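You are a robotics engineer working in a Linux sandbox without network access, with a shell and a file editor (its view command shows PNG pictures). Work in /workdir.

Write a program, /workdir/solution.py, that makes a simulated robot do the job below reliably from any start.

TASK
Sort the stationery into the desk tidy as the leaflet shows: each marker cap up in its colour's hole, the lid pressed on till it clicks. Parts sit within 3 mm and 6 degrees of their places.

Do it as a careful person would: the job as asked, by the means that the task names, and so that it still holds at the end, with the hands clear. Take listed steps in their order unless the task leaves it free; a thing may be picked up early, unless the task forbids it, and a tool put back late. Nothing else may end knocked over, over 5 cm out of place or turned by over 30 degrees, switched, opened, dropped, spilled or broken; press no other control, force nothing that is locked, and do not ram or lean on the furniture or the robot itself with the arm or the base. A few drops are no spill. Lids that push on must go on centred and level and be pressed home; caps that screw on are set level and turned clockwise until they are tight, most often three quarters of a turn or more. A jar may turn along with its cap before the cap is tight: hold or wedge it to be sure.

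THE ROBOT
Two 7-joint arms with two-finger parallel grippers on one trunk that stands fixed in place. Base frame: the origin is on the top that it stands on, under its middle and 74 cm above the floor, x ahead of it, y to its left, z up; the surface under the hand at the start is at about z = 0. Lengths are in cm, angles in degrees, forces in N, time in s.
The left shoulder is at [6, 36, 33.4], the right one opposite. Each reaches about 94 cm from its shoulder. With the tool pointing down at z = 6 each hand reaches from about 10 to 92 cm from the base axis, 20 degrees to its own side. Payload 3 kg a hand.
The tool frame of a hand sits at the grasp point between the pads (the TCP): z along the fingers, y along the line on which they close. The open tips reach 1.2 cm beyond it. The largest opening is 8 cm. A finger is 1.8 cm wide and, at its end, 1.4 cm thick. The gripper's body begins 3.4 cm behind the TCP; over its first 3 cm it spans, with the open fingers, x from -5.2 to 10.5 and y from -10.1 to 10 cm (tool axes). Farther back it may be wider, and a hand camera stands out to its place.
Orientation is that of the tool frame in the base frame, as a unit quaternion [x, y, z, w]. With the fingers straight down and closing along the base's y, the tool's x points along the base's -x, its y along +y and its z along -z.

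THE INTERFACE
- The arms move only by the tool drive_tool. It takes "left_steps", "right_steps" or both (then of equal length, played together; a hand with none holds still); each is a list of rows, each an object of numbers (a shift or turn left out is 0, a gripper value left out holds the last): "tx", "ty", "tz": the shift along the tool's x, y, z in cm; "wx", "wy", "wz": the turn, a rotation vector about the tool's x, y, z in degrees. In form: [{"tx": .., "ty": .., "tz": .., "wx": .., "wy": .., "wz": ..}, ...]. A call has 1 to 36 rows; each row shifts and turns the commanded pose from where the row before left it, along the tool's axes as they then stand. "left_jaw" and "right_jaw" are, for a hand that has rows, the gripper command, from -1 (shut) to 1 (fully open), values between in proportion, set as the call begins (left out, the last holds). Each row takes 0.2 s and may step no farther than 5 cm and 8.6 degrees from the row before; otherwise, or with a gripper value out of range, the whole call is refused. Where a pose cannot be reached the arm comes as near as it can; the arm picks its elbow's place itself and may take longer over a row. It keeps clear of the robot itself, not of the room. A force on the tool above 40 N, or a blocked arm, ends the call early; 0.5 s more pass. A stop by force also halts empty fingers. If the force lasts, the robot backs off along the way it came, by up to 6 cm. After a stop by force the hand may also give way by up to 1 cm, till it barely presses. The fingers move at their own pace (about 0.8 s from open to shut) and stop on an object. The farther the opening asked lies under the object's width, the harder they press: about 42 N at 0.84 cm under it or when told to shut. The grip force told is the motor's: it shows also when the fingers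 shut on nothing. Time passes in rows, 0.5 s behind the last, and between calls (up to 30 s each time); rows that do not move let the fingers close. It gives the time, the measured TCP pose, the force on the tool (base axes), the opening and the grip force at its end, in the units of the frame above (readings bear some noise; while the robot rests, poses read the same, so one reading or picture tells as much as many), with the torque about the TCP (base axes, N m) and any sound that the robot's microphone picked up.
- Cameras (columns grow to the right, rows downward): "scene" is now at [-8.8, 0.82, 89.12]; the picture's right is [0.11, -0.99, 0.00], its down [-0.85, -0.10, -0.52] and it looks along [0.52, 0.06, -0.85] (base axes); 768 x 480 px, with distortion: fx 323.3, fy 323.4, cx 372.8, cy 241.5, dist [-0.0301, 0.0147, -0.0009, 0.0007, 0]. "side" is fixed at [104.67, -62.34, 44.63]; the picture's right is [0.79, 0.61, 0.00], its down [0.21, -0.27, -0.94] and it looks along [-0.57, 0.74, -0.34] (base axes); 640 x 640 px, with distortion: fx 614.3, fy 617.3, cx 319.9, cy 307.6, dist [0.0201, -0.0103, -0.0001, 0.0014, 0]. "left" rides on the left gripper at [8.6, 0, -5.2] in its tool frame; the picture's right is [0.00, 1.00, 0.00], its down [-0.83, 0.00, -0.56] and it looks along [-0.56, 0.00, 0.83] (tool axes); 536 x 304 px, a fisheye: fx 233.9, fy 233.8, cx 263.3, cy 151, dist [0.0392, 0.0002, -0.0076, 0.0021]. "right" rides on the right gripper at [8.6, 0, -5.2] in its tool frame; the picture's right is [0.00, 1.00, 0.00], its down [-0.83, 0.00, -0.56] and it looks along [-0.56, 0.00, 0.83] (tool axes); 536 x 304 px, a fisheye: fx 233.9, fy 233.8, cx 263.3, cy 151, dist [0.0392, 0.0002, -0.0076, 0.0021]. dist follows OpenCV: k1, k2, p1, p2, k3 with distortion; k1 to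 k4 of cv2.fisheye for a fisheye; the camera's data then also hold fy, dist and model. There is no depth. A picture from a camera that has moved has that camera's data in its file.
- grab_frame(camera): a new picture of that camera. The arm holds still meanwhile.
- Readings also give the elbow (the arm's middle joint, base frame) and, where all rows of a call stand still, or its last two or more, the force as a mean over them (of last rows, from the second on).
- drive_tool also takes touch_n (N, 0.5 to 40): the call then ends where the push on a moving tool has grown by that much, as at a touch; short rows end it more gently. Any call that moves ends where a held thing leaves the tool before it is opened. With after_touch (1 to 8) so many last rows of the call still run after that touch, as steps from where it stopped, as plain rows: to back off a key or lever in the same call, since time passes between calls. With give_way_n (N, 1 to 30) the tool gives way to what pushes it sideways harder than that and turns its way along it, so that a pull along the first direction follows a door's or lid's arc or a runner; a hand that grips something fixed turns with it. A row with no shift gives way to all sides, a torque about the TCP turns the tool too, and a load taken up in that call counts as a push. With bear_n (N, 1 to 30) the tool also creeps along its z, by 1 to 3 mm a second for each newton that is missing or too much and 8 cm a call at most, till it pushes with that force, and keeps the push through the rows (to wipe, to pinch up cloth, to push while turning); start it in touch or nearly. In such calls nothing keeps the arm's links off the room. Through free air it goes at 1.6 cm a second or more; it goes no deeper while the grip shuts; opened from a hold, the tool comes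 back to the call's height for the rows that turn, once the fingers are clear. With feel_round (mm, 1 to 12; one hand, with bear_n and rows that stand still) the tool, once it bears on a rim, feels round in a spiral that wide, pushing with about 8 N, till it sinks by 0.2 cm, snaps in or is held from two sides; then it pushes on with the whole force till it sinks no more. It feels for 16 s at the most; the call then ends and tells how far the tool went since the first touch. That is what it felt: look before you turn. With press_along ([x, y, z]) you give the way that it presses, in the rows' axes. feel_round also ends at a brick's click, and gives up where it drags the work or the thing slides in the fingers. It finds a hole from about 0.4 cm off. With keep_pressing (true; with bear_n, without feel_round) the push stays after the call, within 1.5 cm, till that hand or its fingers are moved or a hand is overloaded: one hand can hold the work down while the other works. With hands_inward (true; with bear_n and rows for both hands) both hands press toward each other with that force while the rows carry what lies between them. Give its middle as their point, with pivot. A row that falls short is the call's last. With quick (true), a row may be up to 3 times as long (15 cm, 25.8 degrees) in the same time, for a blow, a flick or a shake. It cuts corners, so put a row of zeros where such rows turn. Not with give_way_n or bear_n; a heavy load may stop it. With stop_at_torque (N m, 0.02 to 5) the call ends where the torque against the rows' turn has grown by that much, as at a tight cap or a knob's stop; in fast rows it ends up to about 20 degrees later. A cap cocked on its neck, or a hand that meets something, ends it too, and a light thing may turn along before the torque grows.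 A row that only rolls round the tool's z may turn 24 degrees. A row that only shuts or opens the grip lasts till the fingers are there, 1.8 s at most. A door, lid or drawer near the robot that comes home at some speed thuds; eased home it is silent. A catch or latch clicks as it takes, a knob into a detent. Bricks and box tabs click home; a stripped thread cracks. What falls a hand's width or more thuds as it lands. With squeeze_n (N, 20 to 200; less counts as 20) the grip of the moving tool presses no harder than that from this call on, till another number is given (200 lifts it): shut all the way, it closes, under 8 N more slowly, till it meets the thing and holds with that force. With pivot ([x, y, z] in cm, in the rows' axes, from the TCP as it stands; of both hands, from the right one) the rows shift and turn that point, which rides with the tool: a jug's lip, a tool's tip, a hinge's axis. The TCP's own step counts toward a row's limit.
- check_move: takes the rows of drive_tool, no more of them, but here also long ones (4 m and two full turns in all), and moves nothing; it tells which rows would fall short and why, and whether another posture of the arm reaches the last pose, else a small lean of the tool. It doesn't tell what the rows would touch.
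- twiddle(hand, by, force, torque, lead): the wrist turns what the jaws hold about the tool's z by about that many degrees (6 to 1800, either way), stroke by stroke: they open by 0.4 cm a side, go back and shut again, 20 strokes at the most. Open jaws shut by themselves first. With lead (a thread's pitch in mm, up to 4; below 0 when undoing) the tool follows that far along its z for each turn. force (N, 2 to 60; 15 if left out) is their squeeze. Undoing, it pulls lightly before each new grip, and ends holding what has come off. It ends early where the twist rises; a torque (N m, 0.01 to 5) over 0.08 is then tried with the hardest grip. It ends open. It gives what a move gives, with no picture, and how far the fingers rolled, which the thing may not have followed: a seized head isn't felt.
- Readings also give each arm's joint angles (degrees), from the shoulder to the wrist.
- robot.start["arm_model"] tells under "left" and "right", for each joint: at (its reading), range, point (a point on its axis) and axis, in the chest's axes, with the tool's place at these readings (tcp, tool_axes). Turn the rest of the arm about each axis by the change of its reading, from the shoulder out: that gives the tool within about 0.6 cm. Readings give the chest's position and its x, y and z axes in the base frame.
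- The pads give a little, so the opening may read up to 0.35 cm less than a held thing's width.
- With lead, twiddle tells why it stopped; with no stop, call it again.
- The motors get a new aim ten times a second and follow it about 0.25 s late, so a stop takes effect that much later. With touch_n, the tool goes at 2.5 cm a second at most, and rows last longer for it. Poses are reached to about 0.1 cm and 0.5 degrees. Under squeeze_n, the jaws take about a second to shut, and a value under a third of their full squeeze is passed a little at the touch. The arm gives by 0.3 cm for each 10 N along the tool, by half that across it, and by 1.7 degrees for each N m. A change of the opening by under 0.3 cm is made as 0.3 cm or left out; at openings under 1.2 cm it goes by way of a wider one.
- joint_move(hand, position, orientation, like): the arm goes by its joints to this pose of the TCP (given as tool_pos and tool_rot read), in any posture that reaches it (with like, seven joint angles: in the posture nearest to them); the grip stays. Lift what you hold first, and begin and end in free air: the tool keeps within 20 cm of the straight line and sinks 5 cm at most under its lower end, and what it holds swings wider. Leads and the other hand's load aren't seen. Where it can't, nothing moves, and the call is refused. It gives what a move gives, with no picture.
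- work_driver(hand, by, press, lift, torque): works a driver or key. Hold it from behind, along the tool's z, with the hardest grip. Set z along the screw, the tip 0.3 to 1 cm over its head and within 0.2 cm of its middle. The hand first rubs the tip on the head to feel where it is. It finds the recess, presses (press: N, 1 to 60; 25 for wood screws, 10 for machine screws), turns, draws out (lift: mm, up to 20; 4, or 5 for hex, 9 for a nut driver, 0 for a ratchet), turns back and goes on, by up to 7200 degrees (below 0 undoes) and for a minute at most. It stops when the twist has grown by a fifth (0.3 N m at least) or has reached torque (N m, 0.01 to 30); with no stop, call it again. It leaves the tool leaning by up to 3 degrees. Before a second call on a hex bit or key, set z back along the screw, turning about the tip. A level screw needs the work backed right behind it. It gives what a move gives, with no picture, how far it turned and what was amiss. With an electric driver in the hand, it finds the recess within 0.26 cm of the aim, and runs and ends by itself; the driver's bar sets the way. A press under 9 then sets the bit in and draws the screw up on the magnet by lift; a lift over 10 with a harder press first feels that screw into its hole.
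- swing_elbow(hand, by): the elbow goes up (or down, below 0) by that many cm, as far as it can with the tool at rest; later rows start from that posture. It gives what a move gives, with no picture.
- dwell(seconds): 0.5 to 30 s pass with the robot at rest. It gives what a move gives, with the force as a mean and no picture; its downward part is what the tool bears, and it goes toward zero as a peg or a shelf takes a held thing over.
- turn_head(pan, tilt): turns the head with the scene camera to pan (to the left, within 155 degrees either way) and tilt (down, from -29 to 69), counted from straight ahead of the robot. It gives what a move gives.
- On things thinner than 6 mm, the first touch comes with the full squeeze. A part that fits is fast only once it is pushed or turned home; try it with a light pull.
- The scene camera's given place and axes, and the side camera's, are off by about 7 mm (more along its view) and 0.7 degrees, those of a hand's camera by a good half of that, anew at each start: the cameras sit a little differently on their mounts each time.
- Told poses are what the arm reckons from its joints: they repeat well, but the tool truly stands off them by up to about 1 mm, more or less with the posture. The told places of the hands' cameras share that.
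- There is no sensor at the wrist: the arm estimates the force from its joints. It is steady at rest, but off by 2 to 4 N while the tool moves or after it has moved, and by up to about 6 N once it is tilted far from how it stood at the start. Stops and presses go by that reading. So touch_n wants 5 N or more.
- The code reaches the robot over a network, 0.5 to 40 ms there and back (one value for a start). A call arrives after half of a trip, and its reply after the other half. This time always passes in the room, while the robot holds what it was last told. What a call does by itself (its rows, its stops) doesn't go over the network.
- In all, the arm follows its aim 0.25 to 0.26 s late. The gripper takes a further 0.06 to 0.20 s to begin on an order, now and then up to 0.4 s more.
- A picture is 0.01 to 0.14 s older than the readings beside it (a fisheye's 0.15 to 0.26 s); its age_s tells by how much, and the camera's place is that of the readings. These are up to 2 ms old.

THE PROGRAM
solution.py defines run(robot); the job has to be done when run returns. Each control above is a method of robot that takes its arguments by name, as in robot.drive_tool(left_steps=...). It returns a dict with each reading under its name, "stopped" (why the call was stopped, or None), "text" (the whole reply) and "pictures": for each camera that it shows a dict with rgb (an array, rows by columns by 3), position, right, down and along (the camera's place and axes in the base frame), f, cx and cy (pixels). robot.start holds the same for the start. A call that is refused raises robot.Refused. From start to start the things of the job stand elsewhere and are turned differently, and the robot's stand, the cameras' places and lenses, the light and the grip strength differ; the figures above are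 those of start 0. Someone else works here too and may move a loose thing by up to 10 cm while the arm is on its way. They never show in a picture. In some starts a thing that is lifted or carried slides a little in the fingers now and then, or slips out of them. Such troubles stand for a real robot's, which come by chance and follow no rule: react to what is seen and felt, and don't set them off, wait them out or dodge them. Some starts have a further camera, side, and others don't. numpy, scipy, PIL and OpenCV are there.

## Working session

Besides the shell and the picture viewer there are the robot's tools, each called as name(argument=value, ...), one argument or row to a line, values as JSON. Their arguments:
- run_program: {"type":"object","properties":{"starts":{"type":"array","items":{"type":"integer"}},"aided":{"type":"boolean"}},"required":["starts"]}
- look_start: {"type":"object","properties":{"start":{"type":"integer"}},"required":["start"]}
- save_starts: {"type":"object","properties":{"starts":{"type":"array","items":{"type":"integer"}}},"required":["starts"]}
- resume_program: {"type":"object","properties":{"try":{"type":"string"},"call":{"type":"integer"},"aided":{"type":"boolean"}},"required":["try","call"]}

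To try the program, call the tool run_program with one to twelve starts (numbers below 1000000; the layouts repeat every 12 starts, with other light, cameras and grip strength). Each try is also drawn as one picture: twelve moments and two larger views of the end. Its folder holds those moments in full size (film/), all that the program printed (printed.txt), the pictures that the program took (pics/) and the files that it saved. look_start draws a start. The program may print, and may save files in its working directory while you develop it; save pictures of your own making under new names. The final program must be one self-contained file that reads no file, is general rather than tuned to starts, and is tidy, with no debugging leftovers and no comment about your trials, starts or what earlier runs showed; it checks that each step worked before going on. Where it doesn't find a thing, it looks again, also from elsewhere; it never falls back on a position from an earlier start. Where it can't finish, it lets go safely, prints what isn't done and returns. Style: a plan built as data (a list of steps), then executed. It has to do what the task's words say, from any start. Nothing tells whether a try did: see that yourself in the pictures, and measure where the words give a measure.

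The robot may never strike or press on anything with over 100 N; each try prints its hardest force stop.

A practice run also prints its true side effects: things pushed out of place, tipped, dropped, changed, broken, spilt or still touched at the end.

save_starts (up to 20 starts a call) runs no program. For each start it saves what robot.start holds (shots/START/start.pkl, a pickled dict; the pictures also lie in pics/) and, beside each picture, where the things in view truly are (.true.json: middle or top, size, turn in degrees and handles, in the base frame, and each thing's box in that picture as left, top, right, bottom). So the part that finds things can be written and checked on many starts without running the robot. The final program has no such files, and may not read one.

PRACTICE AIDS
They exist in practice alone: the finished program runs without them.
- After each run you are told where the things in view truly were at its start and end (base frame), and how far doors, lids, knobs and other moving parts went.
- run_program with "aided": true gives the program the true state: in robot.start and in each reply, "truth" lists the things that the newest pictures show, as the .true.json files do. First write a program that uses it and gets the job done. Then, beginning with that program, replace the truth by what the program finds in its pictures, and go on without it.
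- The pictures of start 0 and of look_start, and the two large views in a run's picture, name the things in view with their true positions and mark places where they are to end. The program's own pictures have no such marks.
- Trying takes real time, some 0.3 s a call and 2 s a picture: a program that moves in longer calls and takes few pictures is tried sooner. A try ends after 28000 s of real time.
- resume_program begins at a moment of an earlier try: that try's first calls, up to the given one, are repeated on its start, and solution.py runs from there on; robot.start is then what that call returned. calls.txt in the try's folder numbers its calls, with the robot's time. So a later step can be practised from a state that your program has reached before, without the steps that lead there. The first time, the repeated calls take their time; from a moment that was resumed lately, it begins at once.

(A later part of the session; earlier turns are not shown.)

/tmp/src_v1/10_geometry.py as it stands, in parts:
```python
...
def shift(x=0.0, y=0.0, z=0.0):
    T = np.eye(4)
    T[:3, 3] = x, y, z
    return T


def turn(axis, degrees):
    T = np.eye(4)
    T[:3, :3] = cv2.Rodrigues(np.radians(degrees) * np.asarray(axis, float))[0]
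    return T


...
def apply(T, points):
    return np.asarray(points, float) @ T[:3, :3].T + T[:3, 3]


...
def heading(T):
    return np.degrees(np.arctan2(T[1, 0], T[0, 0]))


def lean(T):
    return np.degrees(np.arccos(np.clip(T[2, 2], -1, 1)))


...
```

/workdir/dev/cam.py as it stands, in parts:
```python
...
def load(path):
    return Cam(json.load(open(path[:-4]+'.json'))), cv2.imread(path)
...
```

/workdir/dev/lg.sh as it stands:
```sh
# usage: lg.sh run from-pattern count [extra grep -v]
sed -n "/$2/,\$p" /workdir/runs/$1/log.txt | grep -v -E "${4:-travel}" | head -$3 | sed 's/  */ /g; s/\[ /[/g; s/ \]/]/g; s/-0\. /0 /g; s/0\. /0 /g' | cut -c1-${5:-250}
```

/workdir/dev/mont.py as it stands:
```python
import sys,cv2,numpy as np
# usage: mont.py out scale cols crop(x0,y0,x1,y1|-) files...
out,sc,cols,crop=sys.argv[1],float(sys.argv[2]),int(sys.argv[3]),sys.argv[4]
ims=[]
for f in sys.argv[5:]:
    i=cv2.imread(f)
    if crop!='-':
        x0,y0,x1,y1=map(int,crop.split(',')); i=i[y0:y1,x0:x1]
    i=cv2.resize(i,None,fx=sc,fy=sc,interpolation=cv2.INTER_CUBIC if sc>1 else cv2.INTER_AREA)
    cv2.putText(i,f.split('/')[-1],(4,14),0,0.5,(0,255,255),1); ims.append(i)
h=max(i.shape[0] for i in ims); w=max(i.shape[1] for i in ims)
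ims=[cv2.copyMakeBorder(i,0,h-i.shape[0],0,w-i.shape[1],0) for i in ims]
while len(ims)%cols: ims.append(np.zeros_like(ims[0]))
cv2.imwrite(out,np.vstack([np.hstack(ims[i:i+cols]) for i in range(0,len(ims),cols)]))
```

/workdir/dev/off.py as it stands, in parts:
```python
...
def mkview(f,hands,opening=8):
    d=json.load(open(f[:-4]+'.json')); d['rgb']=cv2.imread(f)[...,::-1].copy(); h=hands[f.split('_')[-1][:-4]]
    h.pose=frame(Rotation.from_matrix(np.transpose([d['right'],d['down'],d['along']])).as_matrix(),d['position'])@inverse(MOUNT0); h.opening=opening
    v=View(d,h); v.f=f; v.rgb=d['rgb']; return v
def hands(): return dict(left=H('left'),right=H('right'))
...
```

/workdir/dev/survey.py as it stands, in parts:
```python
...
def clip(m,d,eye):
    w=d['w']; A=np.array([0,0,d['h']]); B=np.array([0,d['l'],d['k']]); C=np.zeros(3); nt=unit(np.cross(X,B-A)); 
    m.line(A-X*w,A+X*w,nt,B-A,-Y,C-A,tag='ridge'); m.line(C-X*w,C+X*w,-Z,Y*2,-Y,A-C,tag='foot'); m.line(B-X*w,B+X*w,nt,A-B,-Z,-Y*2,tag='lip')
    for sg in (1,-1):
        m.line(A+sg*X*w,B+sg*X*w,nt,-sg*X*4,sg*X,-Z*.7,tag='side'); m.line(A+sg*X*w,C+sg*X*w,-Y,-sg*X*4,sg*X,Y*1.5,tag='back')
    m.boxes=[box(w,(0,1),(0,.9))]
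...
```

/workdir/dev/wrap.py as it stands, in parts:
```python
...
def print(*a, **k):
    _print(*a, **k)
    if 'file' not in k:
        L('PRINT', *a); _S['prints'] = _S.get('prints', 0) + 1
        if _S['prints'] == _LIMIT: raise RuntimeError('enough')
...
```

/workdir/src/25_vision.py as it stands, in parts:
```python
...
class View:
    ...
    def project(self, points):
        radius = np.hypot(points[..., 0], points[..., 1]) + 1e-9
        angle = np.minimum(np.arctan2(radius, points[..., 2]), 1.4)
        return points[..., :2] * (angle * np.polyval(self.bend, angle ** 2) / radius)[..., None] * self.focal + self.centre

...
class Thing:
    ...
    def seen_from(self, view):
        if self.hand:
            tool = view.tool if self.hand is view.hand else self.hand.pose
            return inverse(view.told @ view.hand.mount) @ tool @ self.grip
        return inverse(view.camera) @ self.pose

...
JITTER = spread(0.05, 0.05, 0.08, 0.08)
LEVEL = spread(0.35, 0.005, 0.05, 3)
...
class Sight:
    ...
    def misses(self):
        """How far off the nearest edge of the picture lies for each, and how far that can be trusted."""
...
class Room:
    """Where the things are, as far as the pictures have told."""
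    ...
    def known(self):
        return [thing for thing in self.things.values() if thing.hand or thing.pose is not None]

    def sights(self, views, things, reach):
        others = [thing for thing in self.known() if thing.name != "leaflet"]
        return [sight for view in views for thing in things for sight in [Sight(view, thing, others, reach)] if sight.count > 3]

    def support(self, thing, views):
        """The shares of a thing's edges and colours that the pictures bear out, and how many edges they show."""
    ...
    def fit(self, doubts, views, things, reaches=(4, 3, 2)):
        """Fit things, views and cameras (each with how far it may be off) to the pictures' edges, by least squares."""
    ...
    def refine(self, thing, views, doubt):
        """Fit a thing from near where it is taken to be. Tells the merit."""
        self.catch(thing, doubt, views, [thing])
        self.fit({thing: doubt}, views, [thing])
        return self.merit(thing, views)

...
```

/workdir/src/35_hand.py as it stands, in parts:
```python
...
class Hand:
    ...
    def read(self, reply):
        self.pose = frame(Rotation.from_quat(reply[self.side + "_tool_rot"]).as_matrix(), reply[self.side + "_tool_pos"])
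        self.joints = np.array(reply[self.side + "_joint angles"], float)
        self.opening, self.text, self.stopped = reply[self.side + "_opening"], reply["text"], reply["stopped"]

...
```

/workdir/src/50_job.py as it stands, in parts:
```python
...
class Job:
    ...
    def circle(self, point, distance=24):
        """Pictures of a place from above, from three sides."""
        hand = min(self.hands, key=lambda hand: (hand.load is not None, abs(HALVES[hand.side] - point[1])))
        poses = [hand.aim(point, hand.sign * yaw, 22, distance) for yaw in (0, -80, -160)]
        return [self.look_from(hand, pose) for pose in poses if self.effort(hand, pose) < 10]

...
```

```bash
cd /workdir && bash dev/lg.sh 014_start136 "== case" 120 "travel" 230; echo ------; bash dev/lg.sh 014_start135 "mount" 60 "xxxx" 230; ls runs/014_start136 | head -80; ls start0/pics
```

```text
 282 482.1 ===== case
 282 482.1 choose case left 0 [-4. 16. -2. 154. 4. 10 -9.]
 290 497.9 search case True [45.94 36.89 0.92] y2.0 l0.0 [(1.55, 0.95), (1.46, 0.91), (1.26, 0.82), (1.1, 0.66)] TRUE d[-0.06 0.09 0.02] dy-0.0 tilt0
 290 497.9 approach [45.94 36.89 0.92] y2.0 l0.0 [-0.06 -0.02 0 0.1 0.01 0.07] TRUE d[-0.06 0.09 0.02] dy-0.0 tilt0
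 298 510.1 jaws 0 0.31 [45.86 41.41 4.38]
 304 518.3 line_up grip [0.01 0.01 -0.07 0.54 0.06 0.1] [1. 0.97 18.] TRUE d[0.07 0.02 0.06] dy-0.3 tilt0 | parent [0.98 0.9 14.] TRUE d[-0.01 0.02 -0.04] dy0.2 tilt0 off [-0.04 0 0 0 -0.02 -0.]
 308 522.2 line_up grip [0.03 -0.01 -0.09 0.41 0.05 0.04] [0.95 0.96 18.] TRUE d[0.03 0.1 0.07] dy0.3 tilt1 | parent [0.93 0.87 10.] TRUE d[0.02 0.02 -0.04] dy0.3 tilt0 off [-0.04 0 0 0.02 -0.07 0.08]
 314 530.8 stop touch [] [50.98, 17.01, 5.39] [1.9, 1.0, 0.0] 0.31 
 314 530.8 lower True height 0.00 [0.01 0.01 0.11]
 315 532.9 jaws 1.4 1.39 [50.98 17.01 5.39]
 318 535.7 seated case True [0.18 0.27] [0.18 -0.03 0 -0.01 0.02 -0.26] [0.99 0.96 60.] TRUE d[-0.04 -0.07 -0.04] dy0.1 tilt0
 318 535.7 ===== first divider
 318 535.7 choose first divider right 1 [11. 18. 1. 149. -1. 13. 13.]
 326 551.2 search first divider True [47.97 -26.77 1.4] y90.0 l0.0 [(1.62, 0.94), (1.2, 0.64), (1.27, 0.71), (1.21, 0.68)] TRUE d[-0.03 -0.07 -0.05] dy0.0 tilt0
 326 551.2 approach [47.97 -26.77 1.4] y90.0 l0.0 [-0.1 0.04 0.01 0.04 -0.05 0.02] TRUE d[-0.03 -0.07 -0.05] dy0.0 tilt0
 334 563.6 jaws 0 0.17 [47.92 -26.69 4.89]
 340 579.9 joint_move right [43.79 35.89 12.86 91.39 -9.24 53.69 -120.33]
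 342 582.8 line_up grip [0.02 0 -0.01 0.16 0 0.] [1. 0.93 16.] TRUE d[0.1 0.05 -0.01] dy-0.2 tilt0 | parent [0.99 0.94 89.] TRUE d[-0.06 -0.05 -0.04] dy0.1 tilt0 off [0.08 0.01 0.14 0.07 -0.1 -0.1]
 348 589.0 line_up grip [0.02 0.02 0 0.27 0 0.03] [0.99 0.88 19.] TRUE d[0.14 -0.01 0.01] dy0.2 tilt0 | parent [0.98 0.95 82.] TRUE d[-0.12 -0.04 -0.04] dy0.0 tilt0 off [-0.01 0.04 0.15 0.13 0.07 -0.05]
 353 598.3 lower True height 0.00 [0.03 0.08 -0.08]
 354 600.2 jaws 1.3 1.29 [46.48 20.7 5.7]
 357 603.0 seated first divider True [0.1 0.36] [-0.02 0.1 0 -0.01 0.01 0.36] [0.99 0.44 45.] TRUE d[0.08 -0.05 -0.08] dy0.4 tilt0
 357 603.0 ===== second divider
 357 603.0 choose second divider right 1 [17. 19. -1. 146. -14. 17. 30.]
 363 619.3 joint_move right [13.38 -5.18 5.85 145.98 -5.58 40.81 23.13]
 365 621.8 search second divider True [48.36 -23.11 1.1] y89.9 l4.4 [(1.43, 0.8), (1.42, 0.84), (1.42, 0.85), (1.19, 0.65)] TRUE d[0.36 -0.26 -0.35] dy-0.1 tilt0
 365 621.8 approach [48.36 -23.11 1.1] y89.9 l4.4 [-0.1 0.06 0.03 0.03 -0.03 0.04] TRUE d[0.36 -0.26 -0.35] dy-0.1 tilt0
 372 632.8 jaws 0 0.24 [48.29 -22.77 4.6]
 379 648.3 line_up grip [-0.03 -0.01 0 0.02 -0.01 0.02] [0.97 0.92 11.] TRUE d[-0.25 -0.02 -0.36] dy0.1 tilt0 | parent [1. 0.9 89.] TRUE d[0.01 0 -0.04] dy0.3 tilt0 off [0.07 -0.01 0.17 0.03 -0.13 -0.19]
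 385 654.6 line_up grip [-0.06 -0.02 0.02 -0.15 -0.02 0.23] [1. 0.88 8.] TRUE d[-0.34 0.01 -0.32] dy-0.1 tilt0 | parent [0.84 0.92 82.] TRUE d[-0.02 0.01 -0.04] dy0.2 tilt0 off [0.05 -0.03 0.13 0.02 -0.12 -0.13]
 391 662.8 stop touch [] [46.57, 13.18, 9.61] [-1.3, -0.7, -1.6] 0.24 
 391 662.8 lower False height 2.30 [0.07 0.02 3.72]
 393 663.9 line_up grip [0 0 0.03 -0.03 0.01 -0.08] [1. 0.9 11.] TRUE d[-0.32 -0.02 -0.4] dy-0.5 tilt0 | parent [0.85 0.92 82.] TRUE d[-0.03 0.02 -0.04] dy0.2 tilt0 off [0.04 -0.01 0.12 0.01 -0.1 -0.13]
 399 672.0 stop touch [] [46.5, 13.17, 9.58] [-1.0, -1.1, -0.4] 0.24 
 399 672.0 lower False height 2.30 [0.06 0 3.7]
 401 673.3 line_up grip [-0.04 -0.02 0.01 -0.29 0.01 0.16] [1. 0.89 8.] TRUE d[-0.3 0.01 -0.3] dy-0.2 tilt1 | parent [0.86 0.92 82.] TRUE d[-0.03 0.02 -0.04] dy0.2 tilt0 off [0.06 0 0.14 -0.01 -0.1 -0.14]
 407 679.1 line_up grip [0.13 -0.01 0.01 0.08 0.01 -0.] [0.97 0.93 20.] TRUE d[-0.1 0.07 -0.38] dy-0.5 tilt1 | parent [0.87 0.92 82.] TRUE d[-0.04 0.02 -0.04] dy0.3 tilt0 off [0.07 -0.03 0.14 -0.02 -0.11 -0.13]
 411 684.8 stop touch [] [46.54, 13.19, 9.58] [-1.0, -1.8, 0.0] 0.24 
 411 684.8 lower False height 2.30 [0.03 -0.01 3.69]
 413 686.1 line_up grip [0 -0.01 0.02 -0.12 -0.01 0.1] [0.99 0.89 9.] TRUE d[-0.26 0.03 -0.31] dy-0.1 tilt1 | parent [0.84 0.92 82.] TRUE d[-0.04 0.02 -0.05] dy0.3 tilt0 off [0.07 -0.01 0.15 -0.04 -0.15 -0.12]
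 419 695.0 lower True height 2.30 [0.09 -0.03 2.29]
 420 696.9 jaws 1.3 1.33 [46.35 13.16 8.19]
 423 699.8 seated second divider False [0.51 0.05] [-0.01 -0.51 0 0.02 0.02 -0.05] [0.98 0.51 22.] TRUE d[-0.73 -0.03 -0.1] dy0.2 tilt0
 438 727.8 seated second divider True [0.12 0.28] [-0.01 0.12 0 -0.01 0 0.28] [0.78 0.73 102.] TRUE d[-0.1 -0.03 -0.1] dy0.5 tilt0
 438 727.8 ===== first memo block
 438 727.8 choose first memo block left 1 [7. 36. 1. 117. -1. 27. 22.]
 443 742.5 search first memo block True [64.52 28.47 0.89] y104.0 l0.0 [(1.58, 0.91), (1.5, 0.91), (0.83, 0.46)] TRUE d[0.02 0.17 -0.06] dy0.0 tilt0
 443 742.5 approach [64.52 28.47 0.89] y104.0 l0.0 [0 0 0 0 0 0.] TRUE d[0.02 0.17 -0.06] dy0.0 tilt0
 446 749.3 jaws 0 5.03 [64.55 28.44 2.93]
 452 756.6 line_up grip [-0.01 0.08 -0.1 -0.34 -0.13 0.09] [0.91 0.97 58.] TRUE d[0.07 0.19 0.05] dy0.0 tilt0 | parent [0.93 0.91 67.] TRUE d[-0.11 0.02 -0.04] dy0.3 tilt0 off [-0.16 -0.1 0.08 -0.05 0.14 -0.04]
 458 762.9 line_up grip [-0.03 0.11 -0.06 -0.68 -0.03 0.02] [0.82 0.97 57.] TRUE d[-0.01 0.12 0.01] dy0.1 tilt1 | parent [0.99 0.97 44.] TRUE d[-0.06 0.01 -0.05] dy0.4 tilt0 off [-0.2 -0.07 0.11 0.05 0.18 -0.05]
 464 771.3 lower True height 3.30 [0.02 -0.03 3.34]
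 465 773.2 jaws 6 6.02 [46.53 16.93 7.72]
 468 776.0 seated first memo block True [0.13 0.34] [-0.06 0.11 0 0 0 -0.34] [1. 0.98 52.] TRUE d[-0.07 -0.05 -0.1] dy0.0 tilt0
 468 776.0 ===== second memo block
 468 776.0 choose second memo block left 1 [14. 41. 1. 106. -1. 32. 15.]
 473 785.0 search second memo block True [67.23 19.37 0.9] y89.1 l0.0 [(1.59, 0.9), (1.54, 0.9), (0.82, 0.47), (0.69, 0.35)] TRUE d[0.03 0.17 -0.05] dy0.1 tilt0
 473 785.0 approach [67.23 19.37 0.9] y89.1 l0.0 [0 0 0 0 0 0.] TRUE d[0.03 0.17 -0.05] dy0.1 tilt0
 481 797.2 jaws 0 5.03 [67.18 19.34 2.99]
 487 805.0 line_up grip [-0.07 0.09 -0.05 -0.66 -0.18 -0.05] [0.86 0.97 58.] TRUE d[0.06 0.16 0.05] dy-0.4 tilt0 | parent [1. 0.75 72.] TRUE d[-0.05 0 -0.05] dy0.4 tilt0 off [-0.16 -0.08 0.11 0 0.1 -0.07]
 493 811.4 line_up grip [-0.08 0.1 -0.01 -0.18 -0.26 0.] [0.9 0.97 59.] TRUE d[-0.01 0.22 0.07] dy0.3 tilt1 | parent [1. 0.98 69.] TRUE d[-0.03 0 -0.05] dy0.5 tilt0 off [-0.18 -0.06 0.08 0.11 0.1 -0.1]
 499 820.7 lower True height 1.60 [0.08 -0.02 1.63]
 500 822.6 jaws 6 6.02 [46.59 16.93 7.74]
 503 825.4 seated second memo block True [0.08 0.16] [-0.07 -0.04 0 -0.02 0 -0.16] [0.99 0.98 69.] TRUE d[0.01 0.03 -0.1] dy0.3 tilt0
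 503 825.4 ===== pink clip
 503 825.4 choose pink clip left 0 [37. 69. 6. 55. -6. 57. -68.]
 508 835.8 search pink clip True [65.06 -16.18 0.89] y158.8 l0.0 [(1.39, 0.88), (1.34, 0.88), (0.5, 0.22), (0.62, 0.34)] TRUE d[0.06 0.12 -0.01] dy-1.2 tilt5
 508 835.8 approach [65.06 -16.18 0.89] y158.8 l0.0 [0.08 -0.01 0.04 -0.02 0.08 0.01] TRUE d[0.06 0.12 -0.01] dy-1.2 tilt5
 514 846.0 jaws 0 4.05 [65.9 -13.77 2.42]
 520 856.5 line_up grip [-0.04 -0.04 -0.02 0.43 -0.13 0.09] [0.77 0.87 52.] TRUE d[-0.01 0.03 -0.01] dy-0.6 tilt5 | parent [0.98 0.94 75.] TRUE d[0.06 0.03 -0.05] dy0.3 tilt0 off [-0.18 -0.03 0.05 0.02 0.24 0.03]
 523 859.6 line_up grip [-0.13 -0.02 0.04 0.39 0.05 0.05] [0.84 0.92 52.] TRUE d[0.09 -0.01 -0.03] dy-0.6 tilt5 | parent [0.95 0.96 51.] TRUE d[0.11 0 -0.04] dy-0.4 tilt0 off [-0.18 -0.05 0.07 0.04 0.19 0.01]
 529 867.7 lower True height 4.00 [-0.02 -0.06 4.11]
 530 869.8 jaws 5 5.03 [44.11 23.9 7.99]
 533 872.6 seated pink clip True [0.27 2.75] [-0.17 -0.21 0 -0.01 0 2.74] [0.89 0.81 42.] TRUE d[-0.15 0.07 -0.04] dy2.4 tilt5
 533 872.6 ===== green clip
 533 872.6 choose green clip left 2 [-2. 37. -2. 117. 2. 26. 20.]
 538 879.5 search green clip True [64.36 39.97 0.9] y25.9 l0.0 [(1.37, 0.85), (1.32, 0.85), (0.84, 0.47), (0.59, 0.28)] TRUE d[-0.14 0.17 -0.] dy0.9 tilt5
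 538 879.5 approach [64.36 39.97 0.9] y25.9 l0.0 [0 0 0 0 0 0.] TRUE d[-0.14 0.17 -0.] dy0.9 tilt5
 540 883.8 stop touch [] [64.44, 39.95, 2.19] [2.3, 1.7, 3.0] 7.99 
 542 887.0 jaws 0 7.0 [64.44 39.97 2.28]
 548 896.6 line_up grip [0.1 0.01 0.21 1.26 -0.07 0.09] [0.84 0.45 44.] TRUE d[0.02 0.18 -0.01] dy0.3 tilt5 | parent [1. 0.94 52.] TRUE d[-0.01 0.04 -0.04] dy0.0 tilt0 off [-0.01 0.04 0.15 0.08 0.01 -0.07]
 553 901.9 line_up grip [0.09 0.01 0.18 1.43 -0.05 -0.07] [0.8 0.85 43.] TRUE d[-0.01 0.14 -0.01] dy-0.0 tilt4 | parent [0.99 0.94 29.] TRUE d[-0.02 0.04 -0.04] dy0.1 tilt0 off [-0.04 -0.04 0.1 -0.2 0 0.07]
 559 909.6 lower True height 4.30 [0.01 0.03 4.34]
 560 911.5 jaws 8 7.99 [46.62 10.05 8.05]
 563 914.3 seated green clip True [0.09 0.78] [0.09 0.03 0 0 -0.02 -0.78] [0.9 0.97 52.] TRUE d[0.01 -0.05 -0.04] dy-0.7 tilt5
 563 914.3 ===== lid
 563 914.3 choose lid left 0 [-14. 20 -4. 150 7. 11. -25.]
 568 922.3 search lid True [45.88 50.1 0.89] y0.0 l0.1 [(1.53, 0.96), (1.48, 0.96), (1.34, 0.9), (0.96, 0.58)] TRUE d[-0.12 0.1 -0.01] dy0.0 tilt0
 568 922.3 approach [45.88 50.1 0.89] y0.0 l0.1 [-0.05 -0.04 0.02 0.07 -0.01 0.] TRUE d[-0.12 0.1 -0.01] dy0.0 tilt0
 574 932.4 jaws 0 1.36 [45.91 50.16 3.47]
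 580 940.1 line_up grip [-0.03 0 -0.13 0.79 0.14 0.16] [0.95 0.94 42.] TRUE d[0.04 0.1 0.16] dy-0.3 tilt0 | parent [0 0 0.] TRUE d[-0.02 0.04 -0.04] dy0.1 tilt0 off [0 0 0 0 0 0.]
 582 941.8 line_up grip [0 -0.01 -0.14 0.77 0.06 0.08] [0.95 0.94 42.] TRUE d[0.08 0.18 0.07] dy0.2 tilt0 | parent [0 0 0.] TRUE d[-0.02 0.04 -0.04] dy0.1 tilt0 off [0 0 0 0 0 0.]
 588 950.1 stop touch [] [46.53, 17.03, 8.46] [0.1, 5.0, 1.6] 1.36 
 588 950.1 lower True height 0.00 [-0.06 0.09 0.39]
 590 955.9 stop ['heard: snap'] [46.62, 17.02, 8.11] [-7.5, 12.0, 29.2] 1.36 
 591 958.9 jaws 3 3.03 [46.63 17.02 8.15]
 594 961.8 seated lid False [0.32 0.2] [0.23 -0.22 0 -0.01 0.01 0.2] [0.98 0.96 85.] TRUE d[-0.04 -0.2 -0.04] dy0.3 tilt0
 606 980.0 seated lid True [0.21 0.43] [0.06 -0.2 0 0 -0.01 0.43] [0.91 0.99 336.] TRUE d[-0.03 -0.02 -0.04] dy0.5 tilt0
 621 1008.2 seated green marker True [0.02 0.01] [0.02 0.02 0 0.01 0 -0.35] [0.81 0.69 29.] TRUE d[0.1 0.07 -0.1] dy-0.5 tilt0
 621 1008.2 seated blue marker True [0.04 0.02] [0.03 0 0 0.01 0.01 0.15] [0.71 0.82 32.] TRUE d[0.08 0.14 -0.1] dy0.5 tilt0
 621 1008.2 seated red marker False [0.16 0.02] [0.08 0.14 0 -0.01 -0.02 0.7] [0.63 0.92 27.] TRUE d[0.09 0.11 -0.1] dy0.1 tilt0
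 621 1008.2 ===== red marker
 633 1029.7 seated red marker True [0.19 0.01] [0.09 0.17 0 0.01 0 -0.38] [0.72 0.95 26.] TRUE d[0.08 0.15 -0.1] dy-1.0 tilt0
 633 1029.7 seated black marker False [0.17 0.01] [-0.11 0.12 0 0 0.01 -0.26] [0.66 0.98 27.] TRUE d[0.03 0.06 -0.1] dy0.1 tilt0
 633 1029.7 ===== black marker
 645 1051.0 seated black marker True [0.21 0.01] [-0.04 0.21 0 0 -0.01 -0.32] [0.76 0.97 26.] TRUE d[0.1 0.15 -0.1] dy0.1 tilt0
 648 1059.4 PRINT Everything is in its place.
 648 1059.4 cpu 114.17750758300001
------
 63 92.5 mount left [0.23 0.07 0 -0.28 0.32 -0.48]
 63 92.5 mount right [0.02 0.12 0.21 -0.07 0.1 0.03]
 63 92.5 found base [46.5 11.66 0.85] y90.1 l0.0 0.95 TRUE d[0 -0.14 -0.05] dy0.1 tilt0
 63 92.5 found case [45.96 36.73 0.93] y2.0 l0.0 0.91 TRUE d[-0.04 -0.07 0.03] dy-0.0 tilt0
 63 92.5 found lid [45.97 49.96 0.89] y-0.0 l0.0 0.98 TRUE d[-0.03 -0.04 -0.01] dy-0.0 tilt0
 63 92.5 found pot [34.86 -19.43 0.9] y17.6 l0.1 0.96 TRUE d[-0.03 -0.23 -0.] dy0.6 tilt0
 63 92.5 found grid [54.53 -13.88 0.91] y170.1 l0.0 0.88 TRUE d[0.03 -0.18 -0.01] dy0.1 tilt0
 63 92.5 found first memo block [63.51 18.69 0.9] y81.1 l0.0 0.95 TRUE d[0.01 -0.11 -0.05] dy0.1 tilt0
 63 92.5 found second memo block [64.51 28.21 0.89] y104.1 l0.0 0.95 TRUE d[0.01 -0.09 -0.06] dy0.1 tilt0
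 63 92.5 found black marker [56. -0.35 1.75] y-94.0 l90.0 0.89 TRUE d[0.03 -0.12 0.05] dy0.0 tilt90
 63 92.5 found blue marker [69.33 11.18 1.76] y94.0 l90.0 0.89 TRUE d[0 -0.1 0.06] dy0.0 tilt90
 63 92.5 found red marker [69.56 -6.36 1.75] y96.0 l90.0 0.9 TRUE d[0.05 -0.16 0.05] dy-0.0 tilt90
 63 92.5 found green marker [69.34 4.16 1.75] y83.0 l90.0 0.88 TRUE d[0.04 -0.11 0.06] dy0.0 tilt90
 63 92.5 found pink clip [64.92 -16.35 0.9] y159.1 l0.0 0.85 TRUE d[-0.08 -0.15 -0.] dy-0.9 tilt5
 63 92.5 found green clip [64.39 39.68 0.9] y25.6 l0.0 0.88 TRUE d[-0.11 -0.12 -0.] dy0.6 tilt5
 63 92.5 found first divider [47.98 -23.08 1.26] y89.8 l4.9 0.96 TRUE d[0.03 -0.22 -0.2] dy-0.2 tilt0
 63 92.5 found second divider [48.1 -26.76 1.4] y90.3 l0.0 0.95 TRUE d[0.1 -0.06 -0.05] dy0.3 tilt0
 63 92.5 found leaflet [31.63 9.67 0.33] y-2.2 l30.1 0.85 
 63 92.5 found holder [48.04 -24.92 0.9] y89.8 l0.0 0.0 TRUE d[0.04 -0.22 -0.] dy-0.2 tilt0
 63 92.5 ===== pot
 63 92.5 choose pot left 2 [48. 34. 15. 110 -14. 38. -91.]
 66 133.2 travel right [57. -45. 32.] via 32 [-24 -4 14 126 1 59 -11] dev 17 elbow 34.7
 70 142.7 travel left [34.88 -19.42 15.9] via 32 [35 29 30 110 -20 46 -87] dev 13 elbow 10.0
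 71 142.7 search pot True [34.87 -19.41 0.9] y17.4 l0.1 [(1.33, 0.77), (1.28, 0.77), (0.95, 0.57), (0.79, 0.44)] TRUE d[-0.03 -0.2 0.] dy0.4 tilt0
 71 142.7 approach [34.87 -19.41 0.9] y17.4 l0.1 [0.02 -0.04 -0.01 0.03 0.01 0.02] TRUE d[-0.03 -0.2 0.] dy0.4 tilt0
 73 145.7 stop touch [] [34.83, -19.46, 11.17] [0.0, 1.2, 2.5] 8.01 
 75 148.4 jaws 8 8.01 [34.86 -19.47 11.29]
 77 151.3 PRINT pot: the fingers didn't get hold of the pot
 82 161.8 travel left [57. 51. 32.] via 32 [-10 -2 -6 123 0 59 -16] dev 1 elbow 12.4
 85 168.2 travel right [35.88 -19.39 17.4] via 32 [-8 -10 33 152 17 58 12] dev 25 elbow 10.4
 89 173.4 travel right [35.04 -18.41 17.4] via 17 [0 -14 39 156 -9 51 -37] dev 27 elbow 10.3
 90 173.4 Traceback (most recent call last):
 File "solution.py", line 1478, in run
 try: _S['job'] = Job(_Robot(robot)); _S['job'].run()
 ~~~~~~~~~~~~~^^
 File "solution.py", line 1390, in run
 while left and self.do(left[0]) and self.recheck(left[0].recheck):
 ~~~~~~~^^^^^^^^^
 File "solution.py", line 1434, in g
 r = f(s, *a, **k)
 File "solution.py", line 1362, in do
 self.recover(step)
 ~~~~~~~~~~~~^^^^^^
 File "solution.py", line 1354, in recover
 self.review(self.room["base"].middle if thing.hand or thing.pose is None else thing.middle)
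 ~~~~~~~~~~~^^^^^^^^^^^^^^^^^^^^^^^^^^^^^^^^^^^^^^^^^^^^^^^^^^^^^^^^^^^^^^^^^^^^^^^^^^^^^^^^
 File "solution.py", line 1133, in review
 self.find(thing, thing.middle, views)
 ~~~~~~~~~^^^^^^^^^^^^^^^^^^^^^^^^^^^^
 File "solution.py", line 1121, in find
 if self.relocate(thing, chart, stands, FREE):
 ~~~~~~~~~~~~~^^^^^^^^^^^^^^^^^^^^^^^^^^^^
 File "solution.py", line 1107, in relocate
 found = self.room.search(thing, chart, stands, doubt)
 File "solution.py", line 1434, in g
 r = f(s, *a, **k)
 File "solution.py", line 707, in search
 _, merit, pose = max(self.trials(thing, chart, stands, doubt), key=lambda trial: trial[0], default=(0, 0, None))
 ~~~~~~~~~~~^^^^^^^^^^^^^^^^^^^^^^^^^^^^^
 File "solution.py", line 1434, in g
calls.txt
film
film.png
log.txt
o068_prepot.jpg
o082_hoverpot.jpg
o088_hoverpot.jpg
o098_donepot.jpg
o103_pregrid.jpg
o114_hovergrid.jpg
o117_hovergrid.jpg
o128_donegrid.jpg
o136_pregreenmarker.jpg
o150_hovergreenmarker.jpg
o156_hovergreenmarker.jpg
o167_donegreenmarker.jpg
o172_prebluemarker.jpg
o186_hoverbluemarker.jpg
o192_hoverbluemarker.jpg
o199_donebluemarker.jpg
o207_preredmarker.jpg
o217_hoverredmarker.jpg
o223_hoverredmarker.jpg
o234_doneredmarker.jpg
o240_preblackmarker.jpg
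o256_hoverblackmarker.jpg
o262_hoverblackmarker.jpg
o270_doneblackmarker.jpg
o282_doneblackmarker.jpg
o282_donebluemarker.jpg
o282_donegreenmarker.jpg
o282_doneredmarker.jpg
o290_precase.jpg
o304_hovercase.jpg
o308_hovercase.jpg
o318_donecase.jpg
o326_prefirstdivider.jpg
o342_hoverfirstdivider.jpg
o348_hoverfirstdivider.jpg
o357_donefirstdivider.jpg
o365_preseconddivider.jpg
o379_hoverseconddivider.jpg
o385_hoverseconddivider.jpg
o393_hoverseconddivider.jpg
o401_hoverseconddivider.jpg
o407_hoverseconddivider.jpg
o413_hoverseconddivider.jpg
o423_doneseconddivider.jpg
o438_doneseconddivider.jpg
o443_prefirstmemoblock.jpg
o452_hoverfirstmemoblock.jpg
o458_hoverfirstmemoblock.jpg
o468_donefirstmemoblock.jpg
o473_presecondmemoblock.jpg
o487_hoversecondmemoblock.jpg
o493_hoversecondmemoblock.jpg
o503_donesecondmemoblock.jpg
o508_prepinkclip.jpg
o520_hoverpinkclip.jpg
o523_hoverpinkclip.jpg
o533_donepinkclip.jpg
o538_pregreenclip.jpg
o548_hovergreenclip.jpg
o553_hovergreenclip.jpg
o563_donegreenclip.jpg
o568_prelid.jpg
o580_hoverlid.jpg
o582_hoverlid.jpg
o594_donelid.jpg
o606_donelid.jpg
o621_donebluemarker.jpg
o621_donegreenmarker.jpg
o621_doneredmarker.jpg
o633_doneblackmarker.jpg
o633_doneredmarker.jpg
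o645_doneblackmarker.jpg
pics
printed.txt
solution.py
states.pkl
000_left.json
000_left.png
000_right.json
000_right.png
000_scene.json
000_scene.png
000_side.json
000_side.png
```

View /workdir/runs/014_start136/film.png

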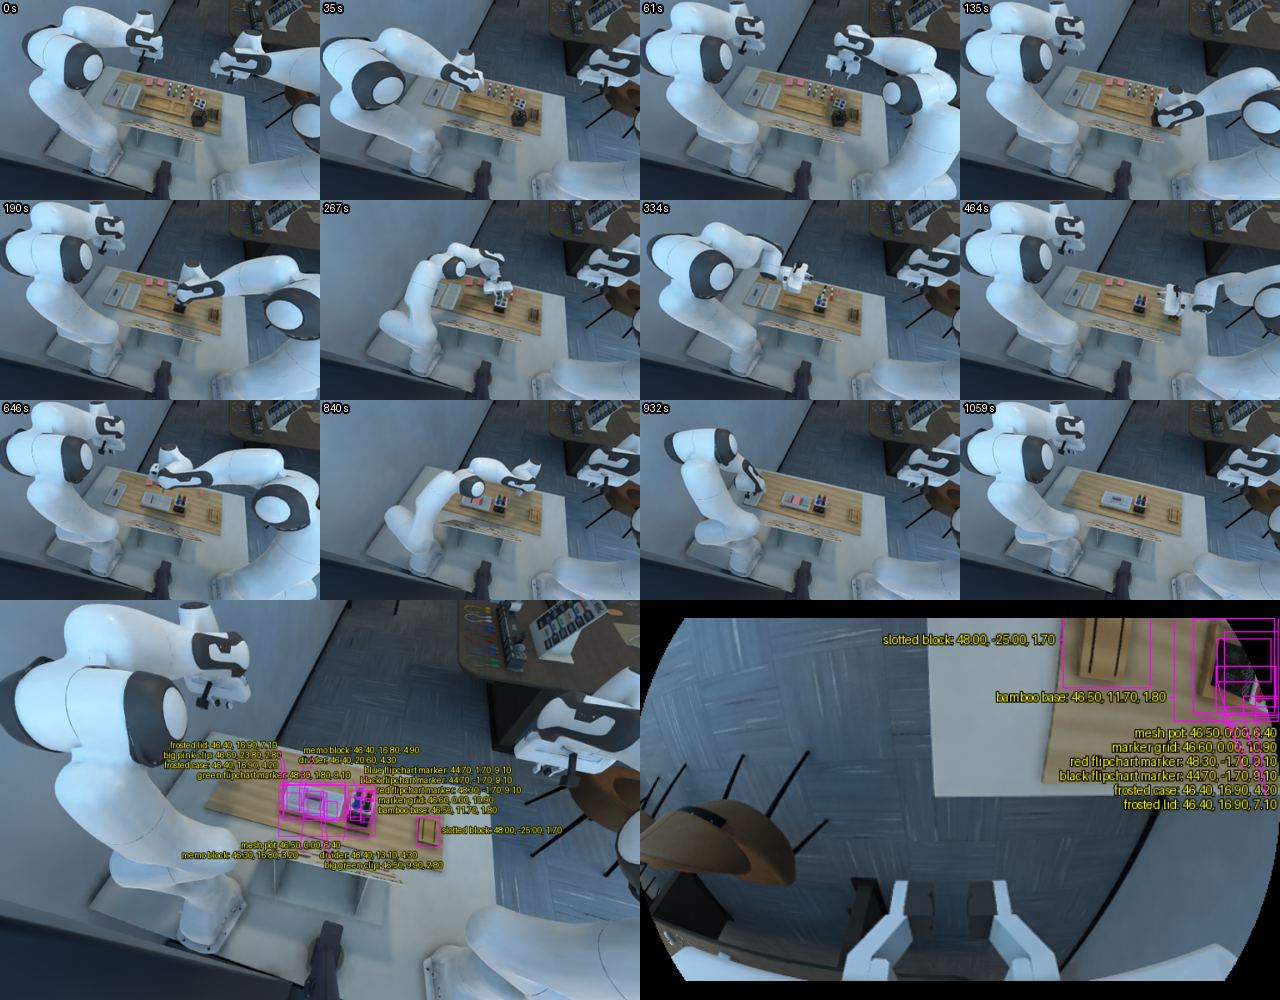

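```bash
cd /workdir && ls; ls *.png dev/*.png 2>/dev/null | head -80; ls runs/014_start136/film
```

```text
dev
pics
runs
shots
solution.py
src
start0
dev/panel7.png
dev/panel8.png
dev/panel9.png
00_0s.png
01_35s.png
02_61s.png
03_135s.png
04_190s.png
05_267s.png
06_334s.png
07_464s.png
08_646s.png
09_840s.png
10_932s.png
11_1059s.png
```

View /workdir/dev/panel8.png

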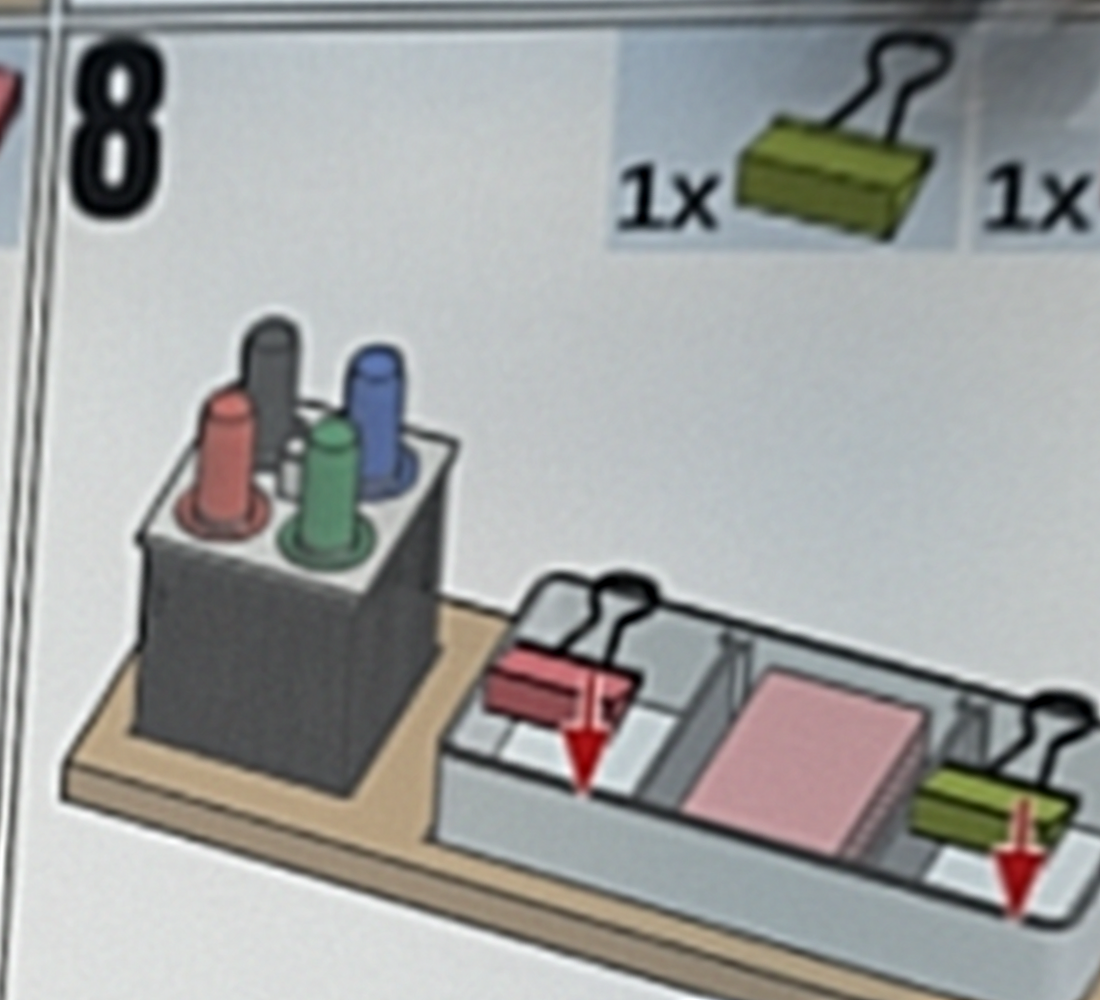

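```bash
cd /workdir && ls dev; ls shots | head -30; cat start0/pics/000_scene.json | head -40
```

```text
all7.sh
build.py
cal.pkl
cam.py
crops.py
e1.py
e2.py
e3.py
explib.py
fake.py
leaf.py
leaf2.py
lg.sh
lib.py
model.py
mont.py
off.py
p1.py
p2.py
p3.py
p4.py
panel7.png
panel8.png
panel9.png
rectv.py
room120.pkl
room121.pkl
room122.pkl
room123.pkl
room124.pkl
room125.pkl
room126.pkl
room127.pkl
room128.pkl
room129.pkl
room130.pkl
room131.pkl
survey.pkl
survey.py
t1.py
t10.py
t2.py
t3.py
t4.py
t5.py
t6.py
t7.py
t8.py
t9.py
wrap.py
0
1
10
100005
11
12
13
17
19
2
22
29
3
4
5
500007
6
7
8
9
{"position": [-8.8, 0.82, 89.12], "right": [0.1128, -0.9936, 0.0], "down": [-0.8485, -0.0963, -0.5204], "along": [0.5171, 0.0587, -0.8539], "f": 323.3, "cx": 372.8, "cy": 241.5, "fy": 323.4, "dist": [-0.0301, 0.0147, -0.0009, 0.0007, 0], "model": "radial", "age_s": 0.033}
```

```bash
cd /workdir && python3 dev/mont.py /tmp/m.jpg 1.0 2 - runs/014_start136/o621_doneredmarker.jpg runs/014_start136/o645_doneblackmarker.jpg runs/014_start136/o365_preseconddivider.jpg runs/014_start136/o385_hoverseconddivider.jpg && cat dev/lib.py dev/t10.py | head -80
```

```text
import glob, os
def load_src(g, upto='99'):
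    for f in sorted(glob.glob('/workdir/src/*.py')):
        if os.path.basename(f)[:2] <= upto: exec(compile(open(f).read(), f, 'exec'), g)
exec(open('/workdir/dev/off.py').read())
hs=hands()
def show(f,pts):
    v=mkview(f,hs); print(f[-30:])
    for n,(x,y) in pts.items(): print('  ',n,v.tints[y-2:y+3,x-2:x+3].mean((0,1)))
s=1.3
show('/workdir/runs/012_start133/pics/119_right.png',{k:(int(x/s),int(y/s)) for k,(x,y) in dict(sun=(500,200),sun2=(150,80),shade=(480,100),shade2=(300,80),white=(340,140),white2=(275,200),white3=(410,228),blue=(377,135),green=(392,222),red=(288,215),black=(300,138)).items()})
show('/workdir/runs/012_start133/pics/124_right.png',{k:(int((x-697)/s),int(y/s)) for k,(x,y) in dict(sun=(1120,80),shade=(1000,70),white=(1040,165),white2=(990,232)).items()})
```

View /tmp/m.jpg

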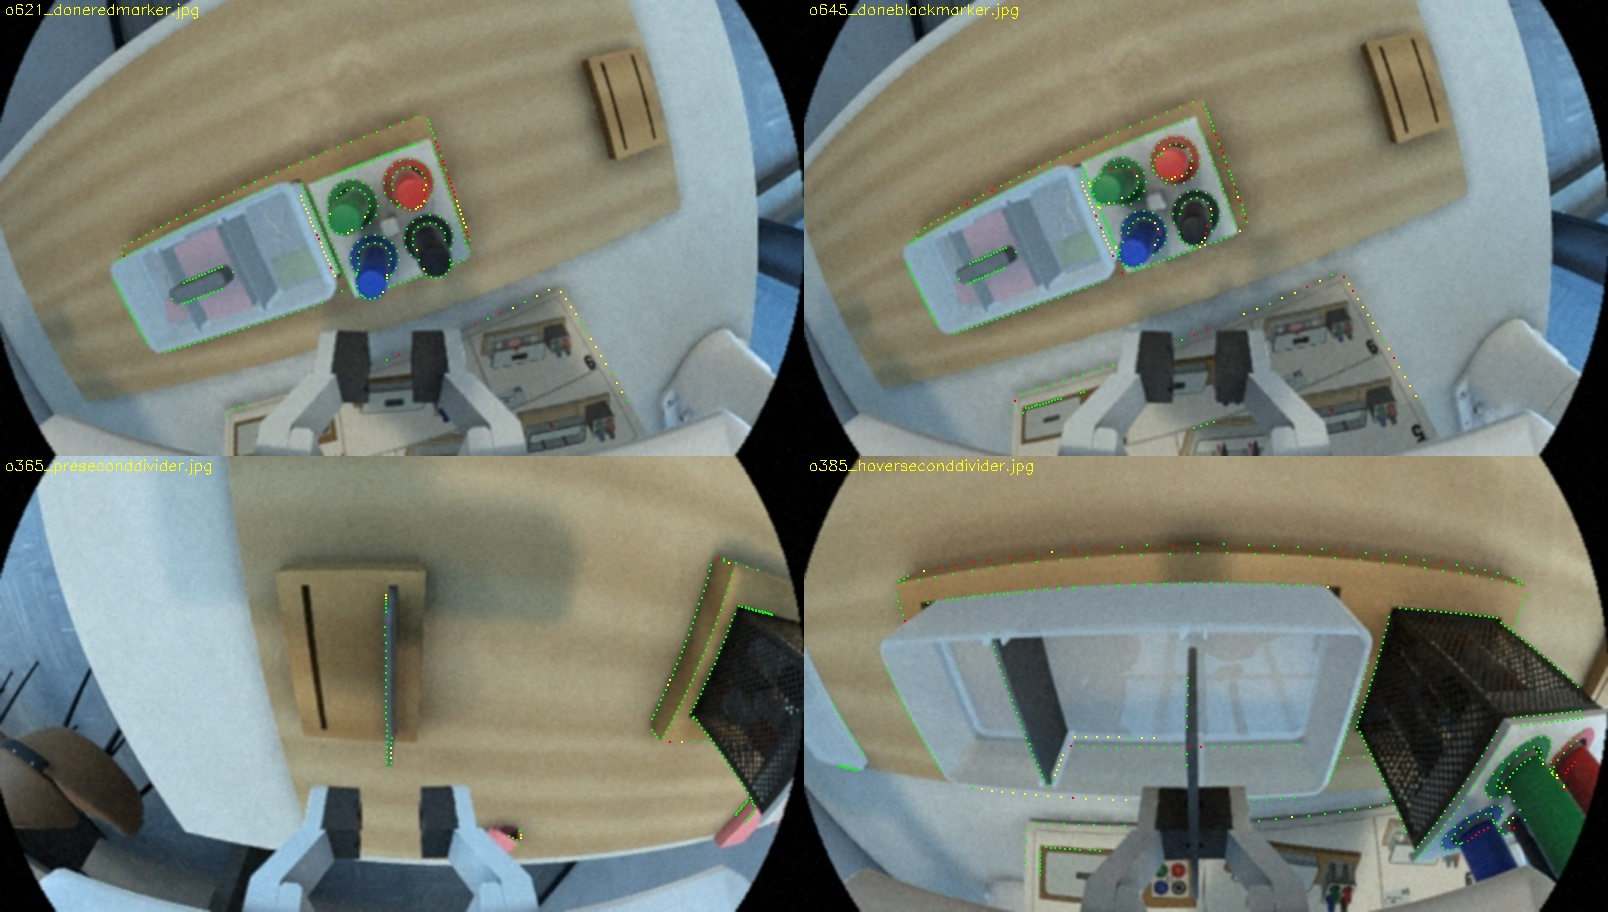

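```bash
cd /workdir && cat > dev/st.py <<'EOF'
exec(open('/workdir/dev/off.py').read())
class Run:
    def __init__(s,run):
        s.run='/workdir/runs/'+run; s.states=pickle.load(open(s.run+'/states.pkl','rb'))
        s.files=[f for f in sorted(glob.glob(s.run+'/pics/*.png')) if '/000_' not in f]
        assert len(s.files)==len(s.states),(len(s.files),len(s.states))
        s.hs=hands()
    def view(s,k,mount=None):
        st=s.states[k]; h=s.hs[st['side']]; h.mount=st['mount'] if mount is None else mount
        v=mkview(s.files[k],s.hs,st['opening']); v.tool=st['tool']; h.pose=st['tool']; return v
    def room(s,k):
        room=Room()
        for n,(pose,side,grip,first,parent) in s.states[k]['things'].items():
            t=room[n]; t.pose=pose; t.hand=side and s.hs[side]; t.grip=grip; t.first_grip=first; t.parent=parent and room[parent]
        return room
    def at(s,call): return min(range(len(s.states)),key=lambda k:abs(s.states[k]['call']-call))
    def survey(s):
        n=sum(st['step'] is None for st in s.states); mounts={st['side']:st['mount'] for st in s.states[n:]}
        return [s.view(k,mounts.get(s.states[k]['side'])) for k in range(n)], s.room(n)
EOF
cat > dev/t11.py <<'EOF'
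exec(open('/workdir/dev/st.py').read())
r=Run('014_start136'); views,room=r.survey()
for v in views: room.fit({v:JITTER},[v],room.known(),(3,2))
for n in ('first divider','second divider'):
    t=room[n]; print(n,t.pose[:3,3],heading(t.pose),lean(t.pose),room.support(t,views), t.pose[:3,2])
t=room['second divider']; P=t.pose
vs=[v for v in views if room.sights([v],[t],3)]
def crop(out):
    ims=[]
    for v in vs:
        c=v.project(apply(t.seen_from(v),[[0,0,2]]))[0].astype(int); S=5
        im=cv2.copyMakeBorder(v.rgb[...,::-1],60,60,60,60,0)[c[1]+10:c[1]+110,c[0]+10:c[0]+110]
        im=cv2.resize(im,None,fx=S,fy=S,interpolation=cv2.INTER_CUBIC); im=np.clip(im*1.4,0,255).astype(np.uint8)
        for s in room.sights([v],[t],3):
            for p,m,tt in zip(s.pixel,*s.misses()):
                q=np.rint((p-c+50+.5)*S-.5).astype(int); cv2.circle(im,tuple(q.tolist()),1,(0,255,0) if tt>.3 and abs(m)<1 else (0,255,255) if tt>.3 else (0,0,255),-1)
        ims.append(im)
    return np.hstack(ims[:4])
a=crop(0)
t.pose=shift(48,-22.85,1.4)@turn(Z,90); print(room.support(t,views)); print(room.refine(t,views,LEVEL),t.pose[:3,3],room.support(t,views))
cv2.imwrite('/tmp/m.jpg',np.vstack([a,crop(0)]))
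print(len(vs))
EOF
python3 dev/t11.py
```

```text
first divider [ 48.13 -26.61   1.4 ] 90.44549307349585 0.012180173526836221 (np.float64(0.966708157227711), np.float64(0.9942028985507245), 148) [-0. -0.  1.]
second divider [ 48.05 -22.97   1.11] 90.35501053602478 4.425710162108189 (np.float64(0.9725883051545992), np.float64(0.9147688802878061), 157) [0.   0.08 1.  ]
(np.float64(0.8856822695691243), np.float64(0.9118561491171518), 155)
0.8833202721768026 [ 48.14 -22.49   1.4 ] (np.float64(0.900307200487895), np.float64(0.9936114061673481), 156)
5
```

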